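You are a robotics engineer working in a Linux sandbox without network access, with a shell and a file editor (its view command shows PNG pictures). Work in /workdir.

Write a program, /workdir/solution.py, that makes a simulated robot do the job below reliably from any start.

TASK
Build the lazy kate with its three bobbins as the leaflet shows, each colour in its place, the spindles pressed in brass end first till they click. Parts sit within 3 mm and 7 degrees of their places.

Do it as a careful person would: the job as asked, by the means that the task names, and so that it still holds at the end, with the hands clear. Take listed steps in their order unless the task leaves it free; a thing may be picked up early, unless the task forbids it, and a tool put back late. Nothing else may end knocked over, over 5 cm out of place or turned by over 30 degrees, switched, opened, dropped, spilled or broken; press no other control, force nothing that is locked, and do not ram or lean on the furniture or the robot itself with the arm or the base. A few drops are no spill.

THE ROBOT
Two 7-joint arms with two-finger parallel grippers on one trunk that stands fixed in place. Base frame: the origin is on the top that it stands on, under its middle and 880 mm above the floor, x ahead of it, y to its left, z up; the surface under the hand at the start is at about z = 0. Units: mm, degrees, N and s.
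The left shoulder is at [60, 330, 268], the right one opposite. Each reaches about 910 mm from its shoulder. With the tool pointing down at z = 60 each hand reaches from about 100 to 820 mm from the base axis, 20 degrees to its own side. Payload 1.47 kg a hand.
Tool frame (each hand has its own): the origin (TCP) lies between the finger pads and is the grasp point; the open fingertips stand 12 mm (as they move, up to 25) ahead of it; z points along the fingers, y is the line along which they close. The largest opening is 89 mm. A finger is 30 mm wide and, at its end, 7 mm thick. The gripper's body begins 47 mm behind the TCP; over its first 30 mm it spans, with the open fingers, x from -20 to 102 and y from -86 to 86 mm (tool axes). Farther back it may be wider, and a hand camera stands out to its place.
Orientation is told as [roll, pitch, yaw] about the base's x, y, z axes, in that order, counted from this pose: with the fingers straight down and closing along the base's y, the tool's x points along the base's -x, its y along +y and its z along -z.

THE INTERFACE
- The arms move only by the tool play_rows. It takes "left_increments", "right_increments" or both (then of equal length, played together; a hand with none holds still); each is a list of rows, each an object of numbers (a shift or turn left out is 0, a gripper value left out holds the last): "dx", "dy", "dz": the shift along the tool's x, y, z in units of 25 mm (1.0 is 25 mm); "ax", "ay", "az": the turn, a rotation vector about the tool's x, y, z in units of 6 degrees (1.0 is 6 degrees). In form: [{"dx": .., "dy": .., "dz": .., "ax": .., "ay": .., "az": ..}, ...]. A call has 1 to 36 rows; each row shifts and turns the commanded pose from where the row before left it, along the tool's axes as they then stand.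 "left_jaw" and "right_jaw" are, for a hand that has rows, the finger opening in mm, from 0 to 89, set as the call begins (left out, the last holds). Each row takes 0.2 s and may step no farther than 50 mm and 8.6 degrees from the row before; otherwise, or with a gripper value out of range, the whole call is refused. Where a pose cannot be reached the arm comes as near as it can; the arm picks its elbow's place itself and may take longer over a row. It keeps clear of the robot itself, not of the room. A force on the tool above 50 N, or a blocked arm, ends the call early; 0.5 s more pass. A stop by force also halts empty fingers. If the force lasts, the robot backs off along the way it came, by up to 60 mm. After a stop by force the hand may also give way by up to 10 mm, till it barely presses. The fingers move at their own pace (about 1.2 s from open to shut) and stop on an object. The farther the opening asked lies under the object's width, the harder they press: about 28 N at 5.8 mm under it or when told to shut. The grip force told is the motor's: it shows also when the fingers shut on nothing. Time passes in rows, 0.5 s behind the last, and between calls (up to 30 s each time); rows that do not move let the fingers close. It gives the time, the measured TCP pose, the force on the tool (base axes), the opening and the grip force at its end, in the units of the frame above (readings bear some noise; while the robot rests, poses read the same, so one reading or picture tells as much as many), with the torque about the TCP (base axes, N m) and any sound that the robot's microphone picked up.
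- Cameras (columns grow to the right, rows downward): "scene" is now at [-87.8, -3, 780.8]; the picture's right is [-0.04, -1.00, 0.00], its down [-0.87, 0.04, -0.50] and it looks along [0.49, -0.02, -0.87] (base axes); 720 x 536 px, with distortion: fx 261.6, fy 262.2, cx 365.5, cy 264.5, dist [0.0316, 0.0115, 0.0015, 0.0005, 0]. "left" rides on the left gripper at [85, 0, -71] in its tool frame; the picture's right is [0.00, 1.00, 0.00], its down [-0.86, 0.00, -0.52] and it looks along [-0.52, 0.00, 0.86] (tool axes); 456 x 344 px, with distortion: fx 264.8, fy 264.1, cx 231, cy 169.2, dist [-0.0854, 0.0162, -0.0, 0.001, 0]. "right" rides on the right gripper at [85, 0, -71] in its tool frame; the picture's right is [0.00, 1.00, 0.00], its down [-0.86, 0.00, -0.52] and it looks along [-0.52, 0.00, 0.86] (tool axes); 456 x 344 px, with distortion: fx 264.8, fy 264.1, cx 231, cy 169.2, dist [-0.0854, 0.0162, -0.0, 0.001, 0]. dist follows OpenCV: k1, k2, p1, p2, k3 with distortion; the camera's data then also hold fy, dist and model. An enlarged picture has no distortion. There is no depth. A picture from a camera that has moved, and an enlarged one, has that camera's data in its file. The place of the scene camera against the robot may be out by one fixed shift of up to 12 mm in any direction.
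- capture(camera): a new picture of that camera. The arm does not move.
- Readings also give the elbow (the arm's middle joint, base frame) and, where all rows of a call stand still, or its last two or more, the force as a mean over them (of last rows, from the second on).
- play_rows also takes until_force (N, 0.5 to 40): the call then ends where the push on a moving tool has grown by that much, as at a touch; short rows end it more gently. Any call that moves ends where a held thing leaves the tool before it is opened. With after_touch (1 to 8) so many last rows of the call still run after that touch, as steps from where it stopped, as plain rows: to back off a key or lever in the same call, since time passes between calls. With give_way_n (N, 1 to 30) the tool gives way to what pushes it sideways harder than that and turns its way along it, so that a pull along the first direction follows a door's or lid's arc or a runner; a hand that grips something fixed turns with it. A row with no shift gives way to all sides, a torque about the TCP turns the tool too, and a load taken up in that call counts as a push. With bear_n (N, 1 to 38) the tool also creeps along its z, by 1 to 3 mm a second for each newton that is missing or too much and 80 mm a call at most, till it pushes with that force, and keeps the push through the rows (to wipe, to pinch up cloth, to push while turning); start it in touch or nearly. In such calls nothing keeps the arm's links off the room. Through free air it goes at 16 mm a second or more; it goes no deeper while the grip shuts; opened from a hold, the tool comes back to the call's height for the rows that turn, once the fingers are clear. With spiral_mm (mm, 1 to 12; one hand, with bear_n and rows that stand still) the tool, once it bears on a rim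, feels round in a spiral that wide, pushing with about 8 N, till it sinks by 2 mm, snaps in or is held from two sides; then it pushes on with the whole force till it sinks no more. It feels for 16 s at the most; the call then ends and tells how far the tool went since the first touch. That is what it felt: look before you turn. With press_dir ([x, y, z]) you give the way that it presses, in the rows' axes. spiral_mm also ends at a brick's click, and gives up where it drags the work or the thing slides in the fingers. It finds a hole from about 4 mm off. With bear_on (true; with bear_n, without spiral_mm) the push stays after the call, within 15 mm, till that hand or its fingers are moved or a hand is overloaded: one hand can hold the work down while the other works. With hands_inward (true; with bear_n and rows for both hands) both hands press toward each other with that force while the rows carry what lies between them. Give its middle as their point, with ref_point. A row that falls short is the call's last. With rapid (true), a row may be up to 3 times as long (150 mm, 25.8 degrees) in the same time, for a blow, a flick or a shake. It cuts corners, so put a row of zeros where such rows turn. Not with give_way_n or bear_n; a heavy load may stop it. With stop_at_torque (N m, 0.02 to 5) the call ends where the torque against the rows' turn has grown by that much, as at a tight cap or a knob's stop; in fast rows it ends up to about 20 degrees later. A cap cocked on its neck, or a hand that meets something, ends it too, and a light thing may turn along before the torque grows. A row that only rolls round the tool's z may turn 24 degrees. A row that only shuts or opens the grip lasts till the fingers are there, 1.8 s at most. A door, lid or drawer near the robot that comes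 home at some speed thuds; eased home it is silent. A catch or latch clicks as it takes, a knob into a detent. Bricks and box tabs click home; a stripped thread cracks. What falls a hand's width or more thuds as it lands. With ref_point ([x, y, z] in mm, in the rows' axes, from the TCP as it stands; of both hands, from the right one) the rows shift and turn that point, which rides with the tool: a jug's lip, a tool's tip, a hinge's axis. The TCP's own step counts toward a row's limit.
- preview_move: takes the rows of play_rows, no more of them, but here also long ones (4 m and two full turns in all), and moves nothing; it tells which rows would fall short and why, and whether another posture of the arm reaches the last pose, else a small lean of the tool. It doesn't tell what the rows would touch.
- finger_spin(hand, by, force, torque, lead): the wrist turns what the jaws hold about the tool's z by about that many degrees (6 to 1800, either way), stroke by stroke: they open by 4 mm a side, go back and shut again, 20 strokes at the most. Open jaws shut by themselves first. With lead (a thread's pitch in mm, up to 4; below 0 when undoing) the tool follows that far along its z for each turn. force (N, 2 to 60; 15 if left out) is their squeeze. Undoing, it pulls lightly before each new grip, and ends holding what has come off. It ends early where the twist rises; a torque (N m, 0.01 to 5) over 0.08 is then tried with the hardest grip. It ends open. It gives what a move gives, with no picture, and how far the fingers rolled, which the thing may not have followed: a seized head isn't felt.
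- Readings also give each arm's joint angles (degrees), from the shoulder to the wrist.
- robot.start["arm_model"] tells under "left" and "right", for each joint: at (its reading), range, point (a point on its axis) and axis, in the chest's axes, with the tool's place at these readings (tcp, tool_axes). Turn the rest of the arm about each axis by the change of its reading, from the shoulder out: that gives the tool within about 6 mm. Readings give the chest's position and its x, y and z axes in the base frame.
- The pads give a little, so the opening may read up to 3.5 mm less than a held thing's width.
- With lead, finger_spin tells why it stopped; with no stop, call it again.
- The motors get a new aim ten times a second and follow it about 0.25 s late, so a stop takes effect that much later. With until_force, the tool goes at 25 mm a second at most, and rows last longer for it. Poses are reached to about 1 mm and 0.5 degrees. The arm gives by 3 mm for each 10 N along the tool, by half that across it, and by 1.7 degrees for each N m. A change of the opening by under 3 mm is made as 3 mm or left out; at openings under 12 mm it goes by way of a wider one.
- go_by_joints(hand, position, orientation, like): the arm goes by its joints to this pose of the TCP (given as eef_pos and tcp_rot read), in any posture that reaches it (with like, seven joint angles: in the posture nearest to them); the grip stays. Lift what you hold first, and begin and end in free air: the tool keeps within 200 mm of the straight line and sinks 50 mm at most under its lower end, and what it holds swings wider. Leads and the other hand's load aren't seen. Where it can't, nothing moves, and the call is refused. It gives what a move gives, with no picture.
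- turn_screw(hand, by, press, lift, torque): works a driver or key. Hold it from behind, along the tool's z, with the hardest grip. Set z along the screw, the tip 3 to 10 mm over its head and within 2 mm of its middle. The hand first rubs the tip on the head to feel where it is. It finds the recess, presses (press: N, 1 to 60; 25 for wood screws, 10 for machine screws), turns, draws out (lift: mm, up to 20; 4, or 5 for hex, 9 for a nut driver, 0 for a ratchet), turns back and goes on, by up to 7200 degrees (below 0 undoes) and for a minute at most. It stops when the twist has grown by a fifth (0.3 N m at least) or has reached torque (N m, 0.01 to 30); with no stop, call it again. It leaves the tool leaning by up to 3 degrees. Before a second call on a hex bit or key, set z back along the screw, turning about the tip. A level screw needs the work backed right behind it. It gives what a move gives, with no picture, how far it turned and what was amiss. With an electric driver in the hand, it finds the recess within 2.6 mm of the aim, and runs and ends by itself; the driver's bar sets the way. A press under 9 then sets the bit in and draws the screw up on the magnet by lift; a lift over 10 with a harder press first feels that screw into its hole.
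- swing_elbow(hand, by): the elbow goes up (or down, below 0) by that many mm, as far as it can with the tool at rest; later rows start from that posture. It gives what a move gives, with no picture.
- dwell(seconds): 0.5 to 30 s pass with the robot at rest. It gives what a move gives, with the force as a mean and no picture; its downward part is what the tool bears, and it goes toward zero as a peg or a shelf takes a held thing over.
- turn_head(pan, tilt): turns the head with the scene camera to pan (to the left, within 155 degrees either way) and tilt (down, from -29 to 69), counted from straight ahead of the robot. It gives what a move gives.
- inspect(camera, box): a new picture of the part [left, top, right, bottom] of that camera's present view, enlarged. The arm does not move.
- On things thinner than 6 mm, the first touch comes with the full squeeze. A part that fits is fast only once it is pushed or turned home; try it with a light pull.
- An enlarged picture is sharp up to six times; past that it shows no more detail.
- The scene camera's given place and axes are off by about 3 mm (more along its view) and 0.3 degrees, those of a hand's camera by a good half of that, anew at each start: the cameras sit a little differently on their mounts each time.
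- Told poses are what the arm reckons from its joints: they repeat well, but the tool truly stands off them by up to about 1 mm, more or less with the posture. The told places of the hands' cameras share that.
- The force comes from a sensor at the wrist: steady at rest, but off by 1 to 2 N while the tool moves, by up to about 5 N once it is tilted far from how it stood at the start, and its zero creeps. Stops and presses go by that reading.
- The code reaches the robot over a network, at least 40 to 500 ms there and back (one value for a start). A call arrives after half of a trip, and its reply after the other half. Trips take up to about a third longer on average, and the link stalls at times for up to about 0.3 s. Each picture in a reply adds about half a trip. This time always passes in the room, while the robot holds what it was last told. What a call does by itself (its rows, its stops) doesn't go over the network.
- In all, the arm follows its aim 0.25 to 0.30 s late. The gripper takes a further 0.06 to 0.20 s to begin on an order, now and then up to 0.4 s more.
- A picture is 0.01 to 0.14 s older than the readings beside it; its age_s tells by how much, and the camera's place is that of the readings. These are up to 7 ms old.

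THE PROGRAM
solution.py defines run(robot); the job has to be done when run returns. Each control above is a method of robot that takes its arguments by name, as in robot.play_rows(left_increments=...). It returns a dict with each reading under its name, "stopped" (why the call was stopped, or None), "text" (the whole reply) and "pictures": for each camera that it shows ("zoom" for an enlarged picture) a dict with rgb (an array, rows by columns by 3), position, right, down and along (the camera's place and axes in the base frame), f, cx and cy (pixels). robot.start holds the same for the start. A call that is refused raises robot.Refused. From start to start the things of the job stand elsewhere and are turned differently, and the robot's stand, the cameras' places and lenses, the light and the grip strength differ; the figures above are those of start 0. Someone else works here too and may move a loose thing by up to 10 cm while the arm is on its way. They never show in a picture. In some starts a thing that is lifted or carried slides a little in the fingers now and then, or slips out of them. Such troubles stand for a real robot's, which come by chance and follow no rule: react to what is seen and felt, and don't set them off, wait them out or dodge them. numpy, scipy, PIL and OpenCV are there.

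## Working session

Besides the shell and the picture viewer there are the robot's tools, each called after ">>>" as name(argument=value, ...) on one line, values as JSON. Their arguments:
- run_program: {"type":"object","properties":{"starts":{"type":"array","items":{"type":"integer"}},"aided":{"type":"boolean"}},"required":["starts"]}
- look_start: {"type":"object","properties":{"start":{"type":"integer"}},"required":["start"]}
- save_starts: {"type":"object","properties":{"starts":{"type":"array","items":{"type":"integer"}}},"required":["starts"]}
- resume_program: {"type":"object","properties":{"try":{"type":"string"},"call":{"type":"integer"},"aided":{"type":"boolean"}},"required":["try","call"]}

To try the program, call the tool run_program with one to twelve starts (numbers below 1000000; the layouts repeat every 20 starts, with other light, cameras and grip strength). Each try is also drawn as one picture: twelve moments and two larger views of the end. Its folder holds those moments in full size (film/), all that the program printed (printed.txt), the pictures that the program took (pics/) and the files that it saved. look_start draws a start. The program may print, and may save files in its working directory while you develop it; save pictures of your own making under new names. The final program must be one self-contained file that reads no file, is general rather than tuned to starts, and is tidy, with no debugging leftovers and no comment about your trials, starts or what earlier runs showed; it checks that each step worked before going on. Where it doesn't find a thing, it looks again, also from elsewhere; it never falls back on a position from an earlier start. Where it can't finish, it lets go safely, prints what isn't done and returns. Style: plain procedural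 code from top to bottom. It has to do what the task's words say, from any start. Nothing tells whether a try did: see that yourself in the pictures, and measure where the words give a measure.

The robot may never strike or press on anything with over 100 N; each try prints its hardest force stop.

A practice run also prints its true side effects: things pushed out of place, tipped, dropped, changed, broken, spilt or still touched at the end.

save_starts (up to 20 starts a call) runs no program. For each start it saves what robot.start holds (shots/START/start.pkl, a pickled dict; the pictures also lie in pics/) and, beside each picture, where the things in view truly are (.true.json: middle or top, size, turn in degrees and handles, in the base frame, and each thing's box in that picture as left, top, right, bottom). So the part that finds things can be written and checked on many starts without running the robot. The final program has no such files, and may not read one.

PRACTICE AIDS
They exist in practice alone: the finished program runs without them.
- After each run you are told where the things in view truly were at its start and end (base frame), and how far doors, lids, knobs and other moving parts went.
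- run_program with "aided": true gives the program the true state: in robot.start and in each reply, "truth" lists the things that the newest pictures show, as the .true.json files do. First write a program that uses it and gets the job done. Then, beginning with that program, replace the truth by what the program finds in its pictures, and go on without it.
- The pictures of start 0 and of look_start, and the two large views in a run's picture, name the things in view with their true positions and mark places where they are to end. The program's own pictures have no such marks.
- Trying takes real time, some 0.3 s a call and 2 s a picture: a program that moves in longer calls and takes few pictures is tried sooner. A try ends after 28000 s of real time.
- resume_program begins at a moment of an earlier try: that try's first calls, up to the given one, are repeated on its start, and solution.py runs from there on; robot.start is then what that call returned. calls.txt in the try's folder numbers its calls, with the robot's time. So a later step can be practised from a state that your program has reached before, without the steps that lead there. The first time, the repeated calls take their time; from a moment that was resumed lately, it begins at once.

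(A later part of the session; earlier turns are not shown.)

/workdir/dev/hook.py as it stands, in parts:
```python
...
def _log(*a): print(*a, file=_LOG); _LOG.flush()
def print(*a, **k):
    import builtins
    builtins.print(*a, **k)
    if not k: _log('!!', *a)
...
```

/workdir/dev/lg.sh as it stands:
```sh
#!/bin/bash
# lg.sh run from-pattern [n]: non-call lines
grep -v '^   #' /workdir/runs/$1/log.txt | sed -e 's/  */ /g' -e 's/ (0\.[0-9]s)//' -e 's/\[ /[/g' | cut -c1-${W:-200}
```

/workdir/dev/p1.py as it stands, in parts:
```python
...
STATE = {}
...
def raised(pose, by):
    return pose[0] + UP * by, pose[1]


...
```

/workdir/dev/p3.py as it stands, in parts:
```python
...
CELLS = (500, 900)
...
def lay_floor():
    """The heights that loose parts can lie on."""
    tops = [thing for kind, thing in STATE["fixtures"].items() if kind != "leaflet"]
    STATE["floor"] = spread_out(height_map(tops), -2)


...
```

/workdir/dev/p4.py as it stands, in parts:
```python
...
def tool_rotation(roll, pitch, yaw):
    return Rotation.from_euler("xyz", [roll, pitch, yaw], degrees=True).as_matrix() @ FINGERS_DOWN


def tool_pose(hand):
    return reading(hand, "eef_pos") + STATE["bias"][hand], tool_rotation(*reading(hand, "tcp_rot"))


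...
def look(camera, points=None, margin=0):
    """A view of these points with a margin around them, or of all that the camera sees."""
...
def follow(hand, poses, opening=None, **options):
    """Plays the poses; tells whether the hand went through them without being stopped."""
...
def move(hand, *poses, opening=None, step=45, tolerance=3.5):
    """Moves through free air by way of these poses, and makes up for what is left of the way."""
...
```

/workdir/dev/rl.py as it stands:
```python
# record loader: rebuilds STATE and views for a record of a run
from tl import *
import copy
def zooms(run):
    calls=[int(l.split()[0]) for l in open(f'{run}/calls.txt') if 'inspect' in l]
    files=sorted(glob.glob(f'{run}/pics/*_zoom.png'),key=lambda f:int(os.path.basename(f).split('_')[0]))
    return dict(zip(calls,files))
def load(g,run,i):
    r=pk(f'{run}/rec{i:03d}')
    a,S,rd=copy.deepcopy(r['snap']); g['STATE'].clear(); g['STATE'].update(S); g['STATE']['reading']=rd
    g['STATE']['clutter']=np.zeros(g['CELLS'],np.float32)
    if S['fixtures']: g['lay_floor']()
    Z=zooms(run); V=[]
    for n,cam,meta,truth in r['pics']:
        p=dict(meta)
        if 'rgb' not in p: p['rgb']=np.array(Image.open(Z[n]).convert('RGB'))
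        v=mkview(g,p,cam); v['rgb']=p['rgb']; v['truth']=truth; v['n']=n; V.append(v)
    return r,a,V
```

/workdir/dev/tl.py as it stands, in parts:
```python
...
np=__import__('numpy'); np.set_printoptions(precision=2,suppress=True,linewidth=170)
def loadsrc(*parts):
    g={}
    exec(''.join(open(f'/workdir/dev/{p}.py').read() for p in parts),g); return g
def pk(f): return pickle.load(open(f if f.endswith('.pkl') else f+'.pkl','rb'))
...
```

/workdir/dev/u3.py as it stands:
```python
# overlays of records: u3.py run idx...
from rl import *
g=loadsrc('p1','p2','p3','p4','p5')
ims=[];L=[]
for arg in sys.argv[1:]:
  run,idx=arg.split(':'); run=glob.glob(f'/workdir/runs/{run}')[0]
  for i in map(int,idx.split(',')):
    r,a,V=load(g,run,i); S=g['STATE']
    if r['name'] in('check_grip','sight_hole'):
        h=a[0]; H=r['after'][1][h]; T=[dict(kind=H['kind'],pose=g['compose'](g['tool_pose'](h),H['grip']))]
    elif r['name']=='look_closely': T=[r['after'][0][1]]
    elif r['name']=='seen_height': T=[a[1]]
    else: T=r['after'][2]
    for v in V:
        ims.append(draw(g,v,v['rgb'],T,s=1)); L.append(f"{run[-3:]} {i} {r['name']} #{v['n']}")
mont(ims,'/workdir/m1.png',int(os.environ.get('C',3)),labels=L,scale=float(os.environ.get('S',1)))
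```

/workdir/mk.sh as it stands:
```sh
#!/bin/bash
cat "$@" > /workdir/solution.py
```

View /workdir/m1.png

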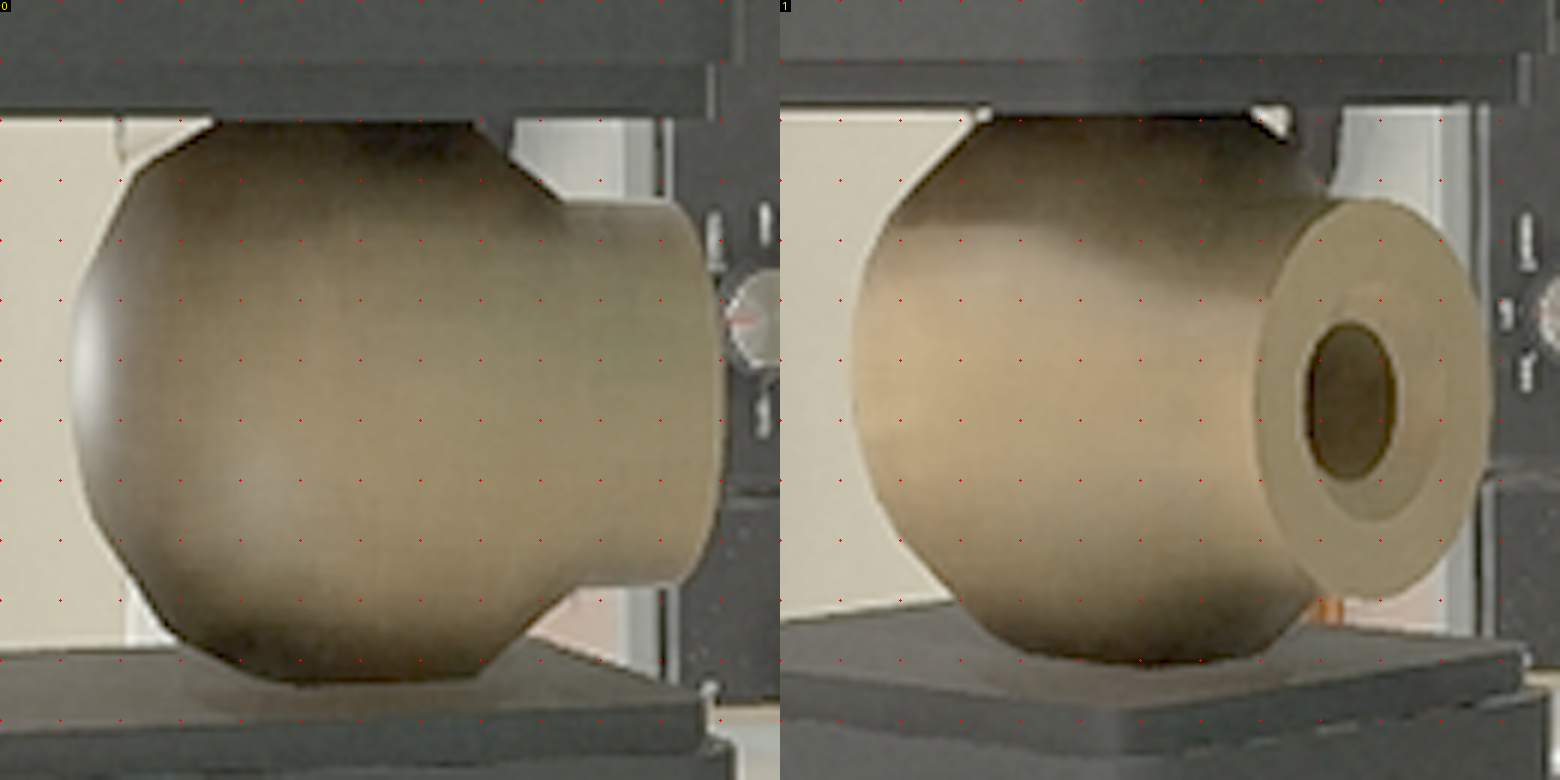

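```bash
cd /workdir
cat > dev/res.py <<'E'


def _restore(robot, rec):
    r = _pk.load(open(rec, 'rb')); a, S, rd = r['snap']
    STATE.update(S, robot=robot, reading=robot.start if 'left_eef_pos' in robot.start else rd, clutter=r.get('clutter', np.zeros(CELLS, np.float32)))
    lay_floor(); _N[0] = r['n']
    return a
E
cat > dev/x1.py <<'E'
def run(robot):
    _restore(robot, '/workdir/runs/018_start135/rec027.pkl'); h = 'left'
    R = tool_rotation(0, 0, 60); g = STATE['held'][h]['grip']
    def go(d, z): return np.array([263.7 + d[0], 50.2 + d[1], z]) - R @ g[0] * (1, 1, 0), R
    def trial(name, d, step, depth, **o):
        move(h, go(d, 206)); _log('TRIAL', name, d)
        a = STATE['aim'][h]
        try: follow(h, [raised(a, -k) for k in np.arange(step, depth + .1, step)], **o)
        except robot.Refused as e: _log('refused', e); return
        t = tool_pose(h); follow(h, [raised(STATE['aim'][h], 1)]) if 0 else 0
        _log('   ->', t[0] - go(d, 0)[0], STATE['reading']['text'].split('\n')[0][:250])
        STATE['aim'][h] = t
        follow(h, [raised(t, k) for k in np.linspace(0, 210 - t[0][2], 6)[1:]])
    for d in ((2.5, 0), (0, 3), (-3, 0)):
        trial('until+give2', d, 3, 24, until_force=12, give_way_n=2)
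        trial('give2', d, 2, 20, give_way_n=2)
    for d in ((2.5, 0), (0, -3)):
        trial('until+give1 deep', d, 4, 68, until_force=12, give_way_n=1)
        trial('until18', d, 3, 24, until_force=18)
    look(h)
E
./mk.sh dev/p[1-5].py dev/hook.py dev/res.py dev/x1.py; python3 -c "
import pickle; print(pickle.load(open('runs/018_start135/rec027.pkl','rb'))['n'])"; sed -n 160,164p runs/018_start135/calls.txt
```

```text
162
160 245.2 s play_rows
161 245.4 s preview_move
162 249.1 s play_rows
163 249.2 s inspect
164 250.5 s play_rows
```

>>> resume_program(try="018_start135", call=162, aided=true)

```text
start 135: the program ran to its end; ended at 297 s after 31 calls; force stops 0; side effects: kate pulley0 is still touched; picture: runs/019_start135/film.png
truly, at the start (base frame, mm): felt brake pad middle [389.0, 87.0, 16.0], turned -53.0 degrees; bobbin pulley middle [364.0, 218.0, 20.0], turned -145.0 degrees; bobbin core middle [408.0, 138.0, 52.0], turned -85.0 degrees; bobbin end disc middle [324.0, -405.0, 18.0], turned -114.0 degrees; spindle knob middle [536.0, 108.0, 11.0], turned 123.0 degrees; felt brake pad middle [202.0, 155.0, 16.0], turned -166.0 degrees; bobbin pulley middle [343.0, 368.0, 20.0], turned -171.0 degrees; bobbin core middle [250.0, 137.0, 52.0], turned -3.0 degrees; bobbin end disc middle [411.0, -401.0, 18.0], turned 82.0 degrees; spindle knob middle [197.0, -227.0, 26.0], turned 41.0 degrees; felt brake pad middle [326.0, -321.0, 16.0], turned 156.0 degrees; bobbin pulley middle [274.0, 244.0, 20.0], turned -4.0 degrees; bobbin core middle [412.0, 319.0, 52.0], turned -35.0 degrees; bobbin end disc middle [355.0, -225.0, 18.0], turned -90.0 degrees; spindle knob middle [297.0, -212.0, 26.0], turned 86.0 degrees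; top bar middle [435.0, -15.0, 17.0], turned -90.0 degrees
truly, at the end (base frame, mm): felt brake pad middle [265.0, -34.0, 42.0], turned 20.0 degrees; bobbin pulley middle [265.0, 46.0, 196.0], turned -144.0 degrees; bobbin core middle [408.0, 138.0, 52.0], turned -85.0 degrees; bobbin end disc middle [324.0, -405.0, 18.0], turned -114.0 degrees; spindle knob middle [536.0, 108.0, 11.0], turned 123.0 degrees; felt brake pad middle [264.0, 50.0, 42.0], turned -130.0 degrees; bobbin pulley middle [343.0, 368.0, 20.0], turned -171.0 degrees; bobbin core middle [250.0, 137.0, 52.0], turned -3.0 degrees; bobbin end disc middle [411.0, -401.0, 18.0], turned 82.0 degrees; spindle knob middle [197.0, -227.0, 26.0], turned 41.0 degrees; felt brake pad middle [265.0, -120.0, 42.0], turned 176.0 degrees; bobbin pulley middle [274.0, 244.0, 20.0], turned -4.0 degrees; bobbin core middle [412.0, 319.0, 52.0], turned -35.0 degrees; bobbin end disc middle [355.0, -225.0, 18.0], turned -90.0 degrees; spindle knob middle [297.0, -212.0, 26.0], turned 86.0 degrees; top bar middle [435.0, -15.0, 17.0], turned -90.0 degrees
```

```bash
cd /workdir; sed -e 's/  */ /g' runs/019_start135/log.txt | cut -c1-260
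```

```text
 #163 t=250.0 l n=1 p=[268.9 49.6 205.7] r=[0.1, 0.0, 60.0] F=[0.1, 0.0, 0.4] w=55.6 
TRIAL until+give2 (2.5, 0)
 #164 t=251.6 l n=8 g p=[268.6 49.1 199.8] r=[0.1, 0.0, 60.0] F=[-0.4, 0.5, 1.6] w=55.6 stopped in row 5 (left hand): the force on the tool changed by as much
 -> [ 1.2 -0.9 199.8] t: 251.6
 #165 t=253.3 l n=5 p=[268.5 49.7 210. ] r=[0.1, 0.0, 60.0] F=[0.4, -0.1, 0.4] w=55.6 
 #166 t=254.2 l n=1 p=[267.6 50.2 206.3] r=[0.0, 0.0, 60.0] F=[0.2, -0.3, 0.2] w=55.6 
TRIAL give2 (2.5, 0)
 #167 t=256.9 l n=10 p=[265.6 52.8 185.5] r=[0.1, 0.0, 60.0] F=[0.3, 0.0, 0.2] w=55.6 
 -> [ -1.8 2.8 185.5] t: 256.9
 #168 t=258.5 l n=5 p=[265.3 52.9 210.7] r=[0.0, 0.0, 60.0] F=[0.3, -0.4, 0.3] w=55.6 
 #169 t=259.4 l n=1 p=[264.9 52.9 206.4] r=[0.1, 0.0, 60.0] F=[0.2, -0.1, 0.3] w=55.6 
TRIAL until+give2 (0, 3)
 #170 t=261.7 l n=8 g p=[264.8 52.8 182.3] r=[0.1, 0.0, 60.0] F=[0.3, -0.3, 0.3] w=55.6 
 -> [ -0.1 -0.2 182.3] t: 261.7
 #171 t=263.4 l n=5 p=[264.7 53.2 209.9] r=[0.1, 0.0, 60.0] F=[0.1, 0.0, 0.1] w=55.6 
 #172 t=264.3 l n=1 p=[265.1 52.7 205.9] r=[0.1, 0.0, 60.0] F=[0.2, -0.3, 0.2] w=55.6 
TRIAL give2 (0, 3)
 #173 t=267.0 l n=10 p=[265.2 52.8 185.9] r=[0.1, 0.0, 60.0] F=[0.3, -0.4, 0.3] w=55.6 
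 -> [ 0.3 -0.2 185.9] t: 267.0
 #174 t=268.7 l n=5 p=[265. 53. 210.2] r=[0.0, 0.0, 60.0] F=[0.2, -0.2, 0.1] w=55.6 
 #175 t=269.5 l n=1 p=[262.1 50.3 205.6] r=[0.1, 0.0, 60.0] F=[0.2, -0.3, 0.1] w=55.6 
TRIAL until+give2 (-3, 0)
 #176 t=271.4 l n=8 g p=[264.2 50.2 198.4] r=[-0.3, -0.1, 60.1] F=[0.9, 0.1, 0.8] w=55.6 stopped in row 6 (left hand): the force on the tool changed by as much
 -> [ 2.3 0.2 198.4] t: 271.4
 #177 t=273.1 l n=5 p=[263.8 50. 210. ] r=[-0.3, -0.1, 60.1] F=[0.1, -0.4, 0.1] w=55.6 
 #178 t=273.9 l n=1 p=[261.4 49.9 205.2] r=[0.0, 0.1, 60.1] F=[0.0, 0.0, 0.1] w=55.6 
TRIAL give2 (-3, 0)
 #179 t=276.6 l n=10 p=[263.9 51.5 186. ] r=[0.0, 0.1, 60.2] F=[2.8, 0.0, 1.0] w=55.6 
 -> [ 2. 1.5 186. ] t: 276.6
 #180 t=278.3 l n=5 p=[262.9 51.4 210.3] r=[0.1, 0.2, 60.1] F=[0.4, -0.4, 0.7] w=55.6 
 #181 t=279.2 l n=1 p=[266.6 49.7 205.4] r=[0.3, -0.3, 60.1] F=[0.2, -0.3, 0.3] w=55.6 
TRIAL until+give1 deep (2.5, 0)
 #182 t=282.0 l n=17 g p=[266. 50.4 171.7] r=[0.3, -0.3, 60.1] F=[-0.2, 0.2, 2.1] w=55.6 stopped in row 11 (left hand): the force on the tool changed by as muc
 -> [ -1.4 0.4 171.7] t: 282.0
 #183 t=283.7 l n=5 p=[265.9 50. 210.4] r=[0.3, -0.3, 60.1] F=[0.4, -0.3, 0.2] w=55.6 
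 #184 t=284.6 l n=1 p=[267.6 49.6 205.9] r=[-0.1, 0.2, 60.0] F=[0.3, -0.3, 0.5] w=55.6 
TRIAL until18 (2.5, 0)
 #185 t=286.6 l n=8 g p=[266.9 50.2 198.6] r=[0.1, 0.2, 60.0] F=[-0.8, 1.1, 1.8] w=55.6 stopped in row 7 (left hand): the force on the tool changed by as much
 -> [ -0.5 0.2 198.6] t: 286.6
 #186 t=288.3 l n=5 p=[267.6 49.6 210.2] r=[0.0, 0.2, 60.0] F=[0.3, -0.3, 0.0] w=55.6 
 #187 t=289.2 l n=1 p=[265.2 46.4 205.8] r=[0.2, -0.2, 60.1] F=[0.3, -0.4, 0.5] w=55.6 
TRIAL until+give1 deep (0, -3)
 #188 t=290.6 l n=17 g p=[265.8 45.6 200.8] r=[0.2, -0.2, 60.1] F=[0.3, -0.1, 1.0] w=55.6 stopped in row 4 (left hand): the force on the tool changed by as much
 -> [ 0.9 -1.4 200.8] t: 290.6
 #189 t=292.3 l n=5 p=[265.6 46.1 210.2] r=[0.2, -0.2, 60.1] F=[0.4, -0.4, 0.3] w=55.6 
 #190 t=293.2 l n=1 p=[264.7 47.1 206.7] r=[-0.1, 0.3, 60.1] F=[0.3, -0.2, 0.4] w=55.6 
TRIAL until18 (0, -3)
 #191 t=295.1 l n=8 g p=[264.8 47.8 199. ] r=[0.0, 0.2, 60.1] F=[0.2, 0.1, 0.6] w=55.6 stopped in row 6 (left hand): the force on the tool changed by as much
 -> [ -0.1 0.8 199. ] t: 295.1
 #192 t=296.8 l n=5 p=[264.9 46.9 210. ] r=[0.0, 0.2, 60.1] F=[0.4, -0.3, 0.2] w=55.6 
```

```bash
cd /workdir/dev && grep -h -B3 thud ../runs/018*/log.txt | sed -e 's/  */ /g' | cut -c1-140; cat > u5.py <<'E'
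from rl import *
g=loadsrc('p1','p2','p3','p4','p5')
NAME = {'felt brake pad': 'pad', 'bobbin pulley': 'pulley', 'bobbin core': 'core', 'bobbin end disc': 'disc', 'spindle knob': 'knob', 'top bar': 'bar', 'yarn guide post': 'post','steel spindle':'spindle'}
np.set_printoptions(precision=1)
for run in sorted(glob.glob('/workdir/runs/018*')):
    last=None
    for f in sorted(glob.glob(run+'/rec*.pkl')):
        r=pk(f)
        if r['name']=='check_grip' and last=='look_closely':
            a,S,rd=r['snap']; h=a[0]; H=S['held'][h]; g['STATE'].update(S,reading=rd); tool=g['tool_pose'](h)
            c=[o for o in r['pics'][0][3] if NAME.get(o['name'])==H['kind']]
            if c:
                o=min(c,key=lambda o:np.linalg.norm(o['centre']-tool[0])); t=g['apply'](g['invert'](tool),o['centre'])
                A=r['after'][1][h]['grip']
                if np.linalg.norm(t)<60: print(run[-3:],f[-7:-4],H['kind'].ljust(7),h[0],'true',t,'pick-true',H['grip'][0]-t,'fit-true',A[0]-t,'tilt',o['tilt'],'w',rd[h+'_width'])
        last=r['name']
E
python3 u5.py
```

```text
 #139 t=195.9 l n=1 p=[282.3 -51.5 214.1] r=[-0.7, -16.0, 178.9] F=[0.2, 0.0, -0.5] w=28.8 
 #140 t=197.8 l n=24 g p=[283.2 -50.9 194.2] r=[-0.7, -16.0, 178.9] F=[0.5, 0.5, -0.2] w=28.4 stopped in row 6 (left hand): the force on the
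check_grip[22] #140 (0.1s): pad [266.9 -49.5 167.8] tilt 0.1 q=0.25 | err [-9.1 0.5 -5.2] true tilt 47 grip [-8.4 -0.8 29.8] up [-15.7 -0.6]
 #142 t=199.2 l n=1 p=[282. -51. 194.4] r=[-0.7, -16.0, 178.9] F=[0.1, 0.0, -0.2] w=40.8 heard: thud
--
 #259 t=347.9 l n=1 p=[ 266.6 -135.6 205.6] r=[1.0, -0.4, 60.2] F=[0.5, 0.1, 0.0] w=29.2 
 #260 t=350.3 l n=16 g p=[ 266.6 -135. 174.1] r=[1.0, -0.5, 60.2] F=[-0.4, 0.7, 0.4] w=29.2 stopped in row 9 (left hand): the force on the t
check_grip[58] #260 (0.1s): pad [ 265.9 -134.6 153.4] tilt 0.4 q=0.18 | err [0.9 0.4 0.4] true tilt 2 grip [ 0.1 0.4 20.7] up [-0.1 1.1]
 #262 t=351.7 l n=1 p=[ 266.6 -135. 174.1] r=[1.0, -0.5, 60.2] F=[-0.1, 0.1, 0.0] w=41.6 heard: thud
120 015 pad     r true [ 0.9 -0.5 22. ] pick-true [-1.4  0.8 -0.4] fit-true [-2.   1.  -0.6] tilt 2 w 27.9
120 019 pad     r true [ 3.8 -0.3 24.9] pick-true [-2.4 -4.  -0. ] fit-true [ 1.5 -1.8 -4. ] tilt 2 w 28.8
120 042 pad     r true [ 0.8  0.1 21.6] pick-true [-0.6  0.9 -0.6] fit-true [-1.1  0.3 -1.3] tilt 0 w 28.8
122 016 pad     l true [ 0.7  0.5 22.4] pick-true [-0.9 -1.1 -0.7] fit-true [ 0.5 -0.1 -1.7] tilt 2 w 27.9
122 022 pad     l true [ 2.2  0.1 26.6] pick-true [-1.1  1.4 -1.4] fit-true [-0.4 -0.3  0. ] tilt 2 w 27.9
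122 029 pad     r true [-0.1  0.1 21.2] pick-true [ 0.8  0.8 -0.1] fit-true [ 1.3 -0.  -1.7] tilt 2 w 27.9
127 019 pad     l true [ 0.4 -0.7 23.3] pick-true [-0.1  1.7 -0.2] fit-true [-1.3  0.8 -0.3] tilt 2 w 28.8
127 026 pad     l true [ 0.6  0.2 21.5] pick-true [-0.4 -1.8 -0.4] fit-true [-1.6 -1.2  0.1] tilt 2 w 28.8
127 031 pad     l true [ 1.4  0.6 24.1] pick-true [-0.8  0.2  0.5] fit-true [-3.4  0.1  3.2] tilt 0 w 29.2
127 057 pad     l true [ 0.4  0.4 21. ] pick-true [ 0.3 -0.7  0.1] fit-true [-0.3 -0.  -0.3] tilt 0 w 29.2
135 015 pad     l true [ 0.4  0.4 22. ] pick-true [-0.5  0.  -0.3] fit-true [-1.1 -0.1 -0.6] tilt 1 w 28.1
135 019 pad     l true [ 0.2 -0.1 21.7] pick-true [-0.6 -0.3 -0.5] fit-true [-1.3  0.3 -0.5] tilt 2 w 27.6
135 023 pad     r true [-0.   0.9 22.1] pick-true [ 0.3 -0.8 -0.9] fit-true [ 1.6 -0.4 -2.2] tilt 1 w 28.1
135 027 pulley  l true [ 0.8 -0.1 15.1] pick-true [-0.4  1.2 -0.4] fit-true [-0.5  0.2 -1. ] tilt 0 w 55.6
135 033 pulley  l true [-0.4 -0.1 15.2] pick-true [-0.2 -0.9 -0.3] fit-true [-0.8  0.2 -0.5] tilt 0 w 54.8
135 039 pulley  l true [-0.1 -0.5 14.8] pick-true [-0.3  1.3 -0.4] fit-true [-0.5  0.8 -0.4] tilt 0 w 55.6
135 047 core    l true [ 0.2 -0.5 34.1] pick-true [-1.2  2.5  0.4] fit-true [-3.6  0.7  2.3] tilt 0 w 20.8
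135 069 core    l true [-0.2  0.2 36.9] pick-true [-0.7 -1.6 -0.2] fit-true [-1.3  0.4  0.6] tilt 0 w 21.6
135 075 core    l true [-0.1 -0.  36. ] pick-true [-0.2 -0.6 -0.1] fit-true [-2.2  0.1  0.9] tilt 1 w 22.1
135 083 disc    r true [ 0.   0.6 17.6] pick-true [-0.3  0.  -0.3] fit-true [-0.9 -0.5 -0.2] tilt 0 w 55.6
135 088 disc    r true [-0.5  0.3 16.5] pick-true [ 0.4 -0.4  0. ] fit-true [-0.3 -0.1  0.5] tilt 0 w 54.4
135 092 disc    r true [ 0.4  0.2 16.8] pick-true [-0.6 -0.7  0.2] fit-true [-0.8  0.   0.3] tilt 0 w 55.9
135 096 bar     r true [-0.9  0.3 20.5] pick-true [ 0.2 -0.5 -0.2] fit-true [-0.5 -0.2 -0.5] tilt 0 w 24.0
135 110 knob    r true [ 2.5 -0.5 13.8] pick-true [-1.   0.1 -0.6] fit-true [ 3.5  0.8 -4.8] tilt 0 w 22.8
135 137 knob    l true [-3.6 -0.3 15.6] pick-true [ 4.   0.9 -3.2] fit-true [ 3.6  0.8 -2.6] tilt 82 w 25.2
135 163 knob    l true [ 7.1 -0.2 16. ] pick-true [ 1.8  1.3 -0.5] fit-true [ 2.6  0.9 -3. ] tilt 11 w 22.3
135 191 knob    l true [ 5.1  0.  16.7] pick-true [ 1.8  1.  -0.7] fit-true [ 3.   0.7 -3.8] tilt 12 w 22.3
135 222 knob    l true [ 6.8 -0.4 17.5] pick-true [ 1.3  1.1 -1.4] fit-true [ 1.   0.7 -1.7] tilt 11 w 22.3
```

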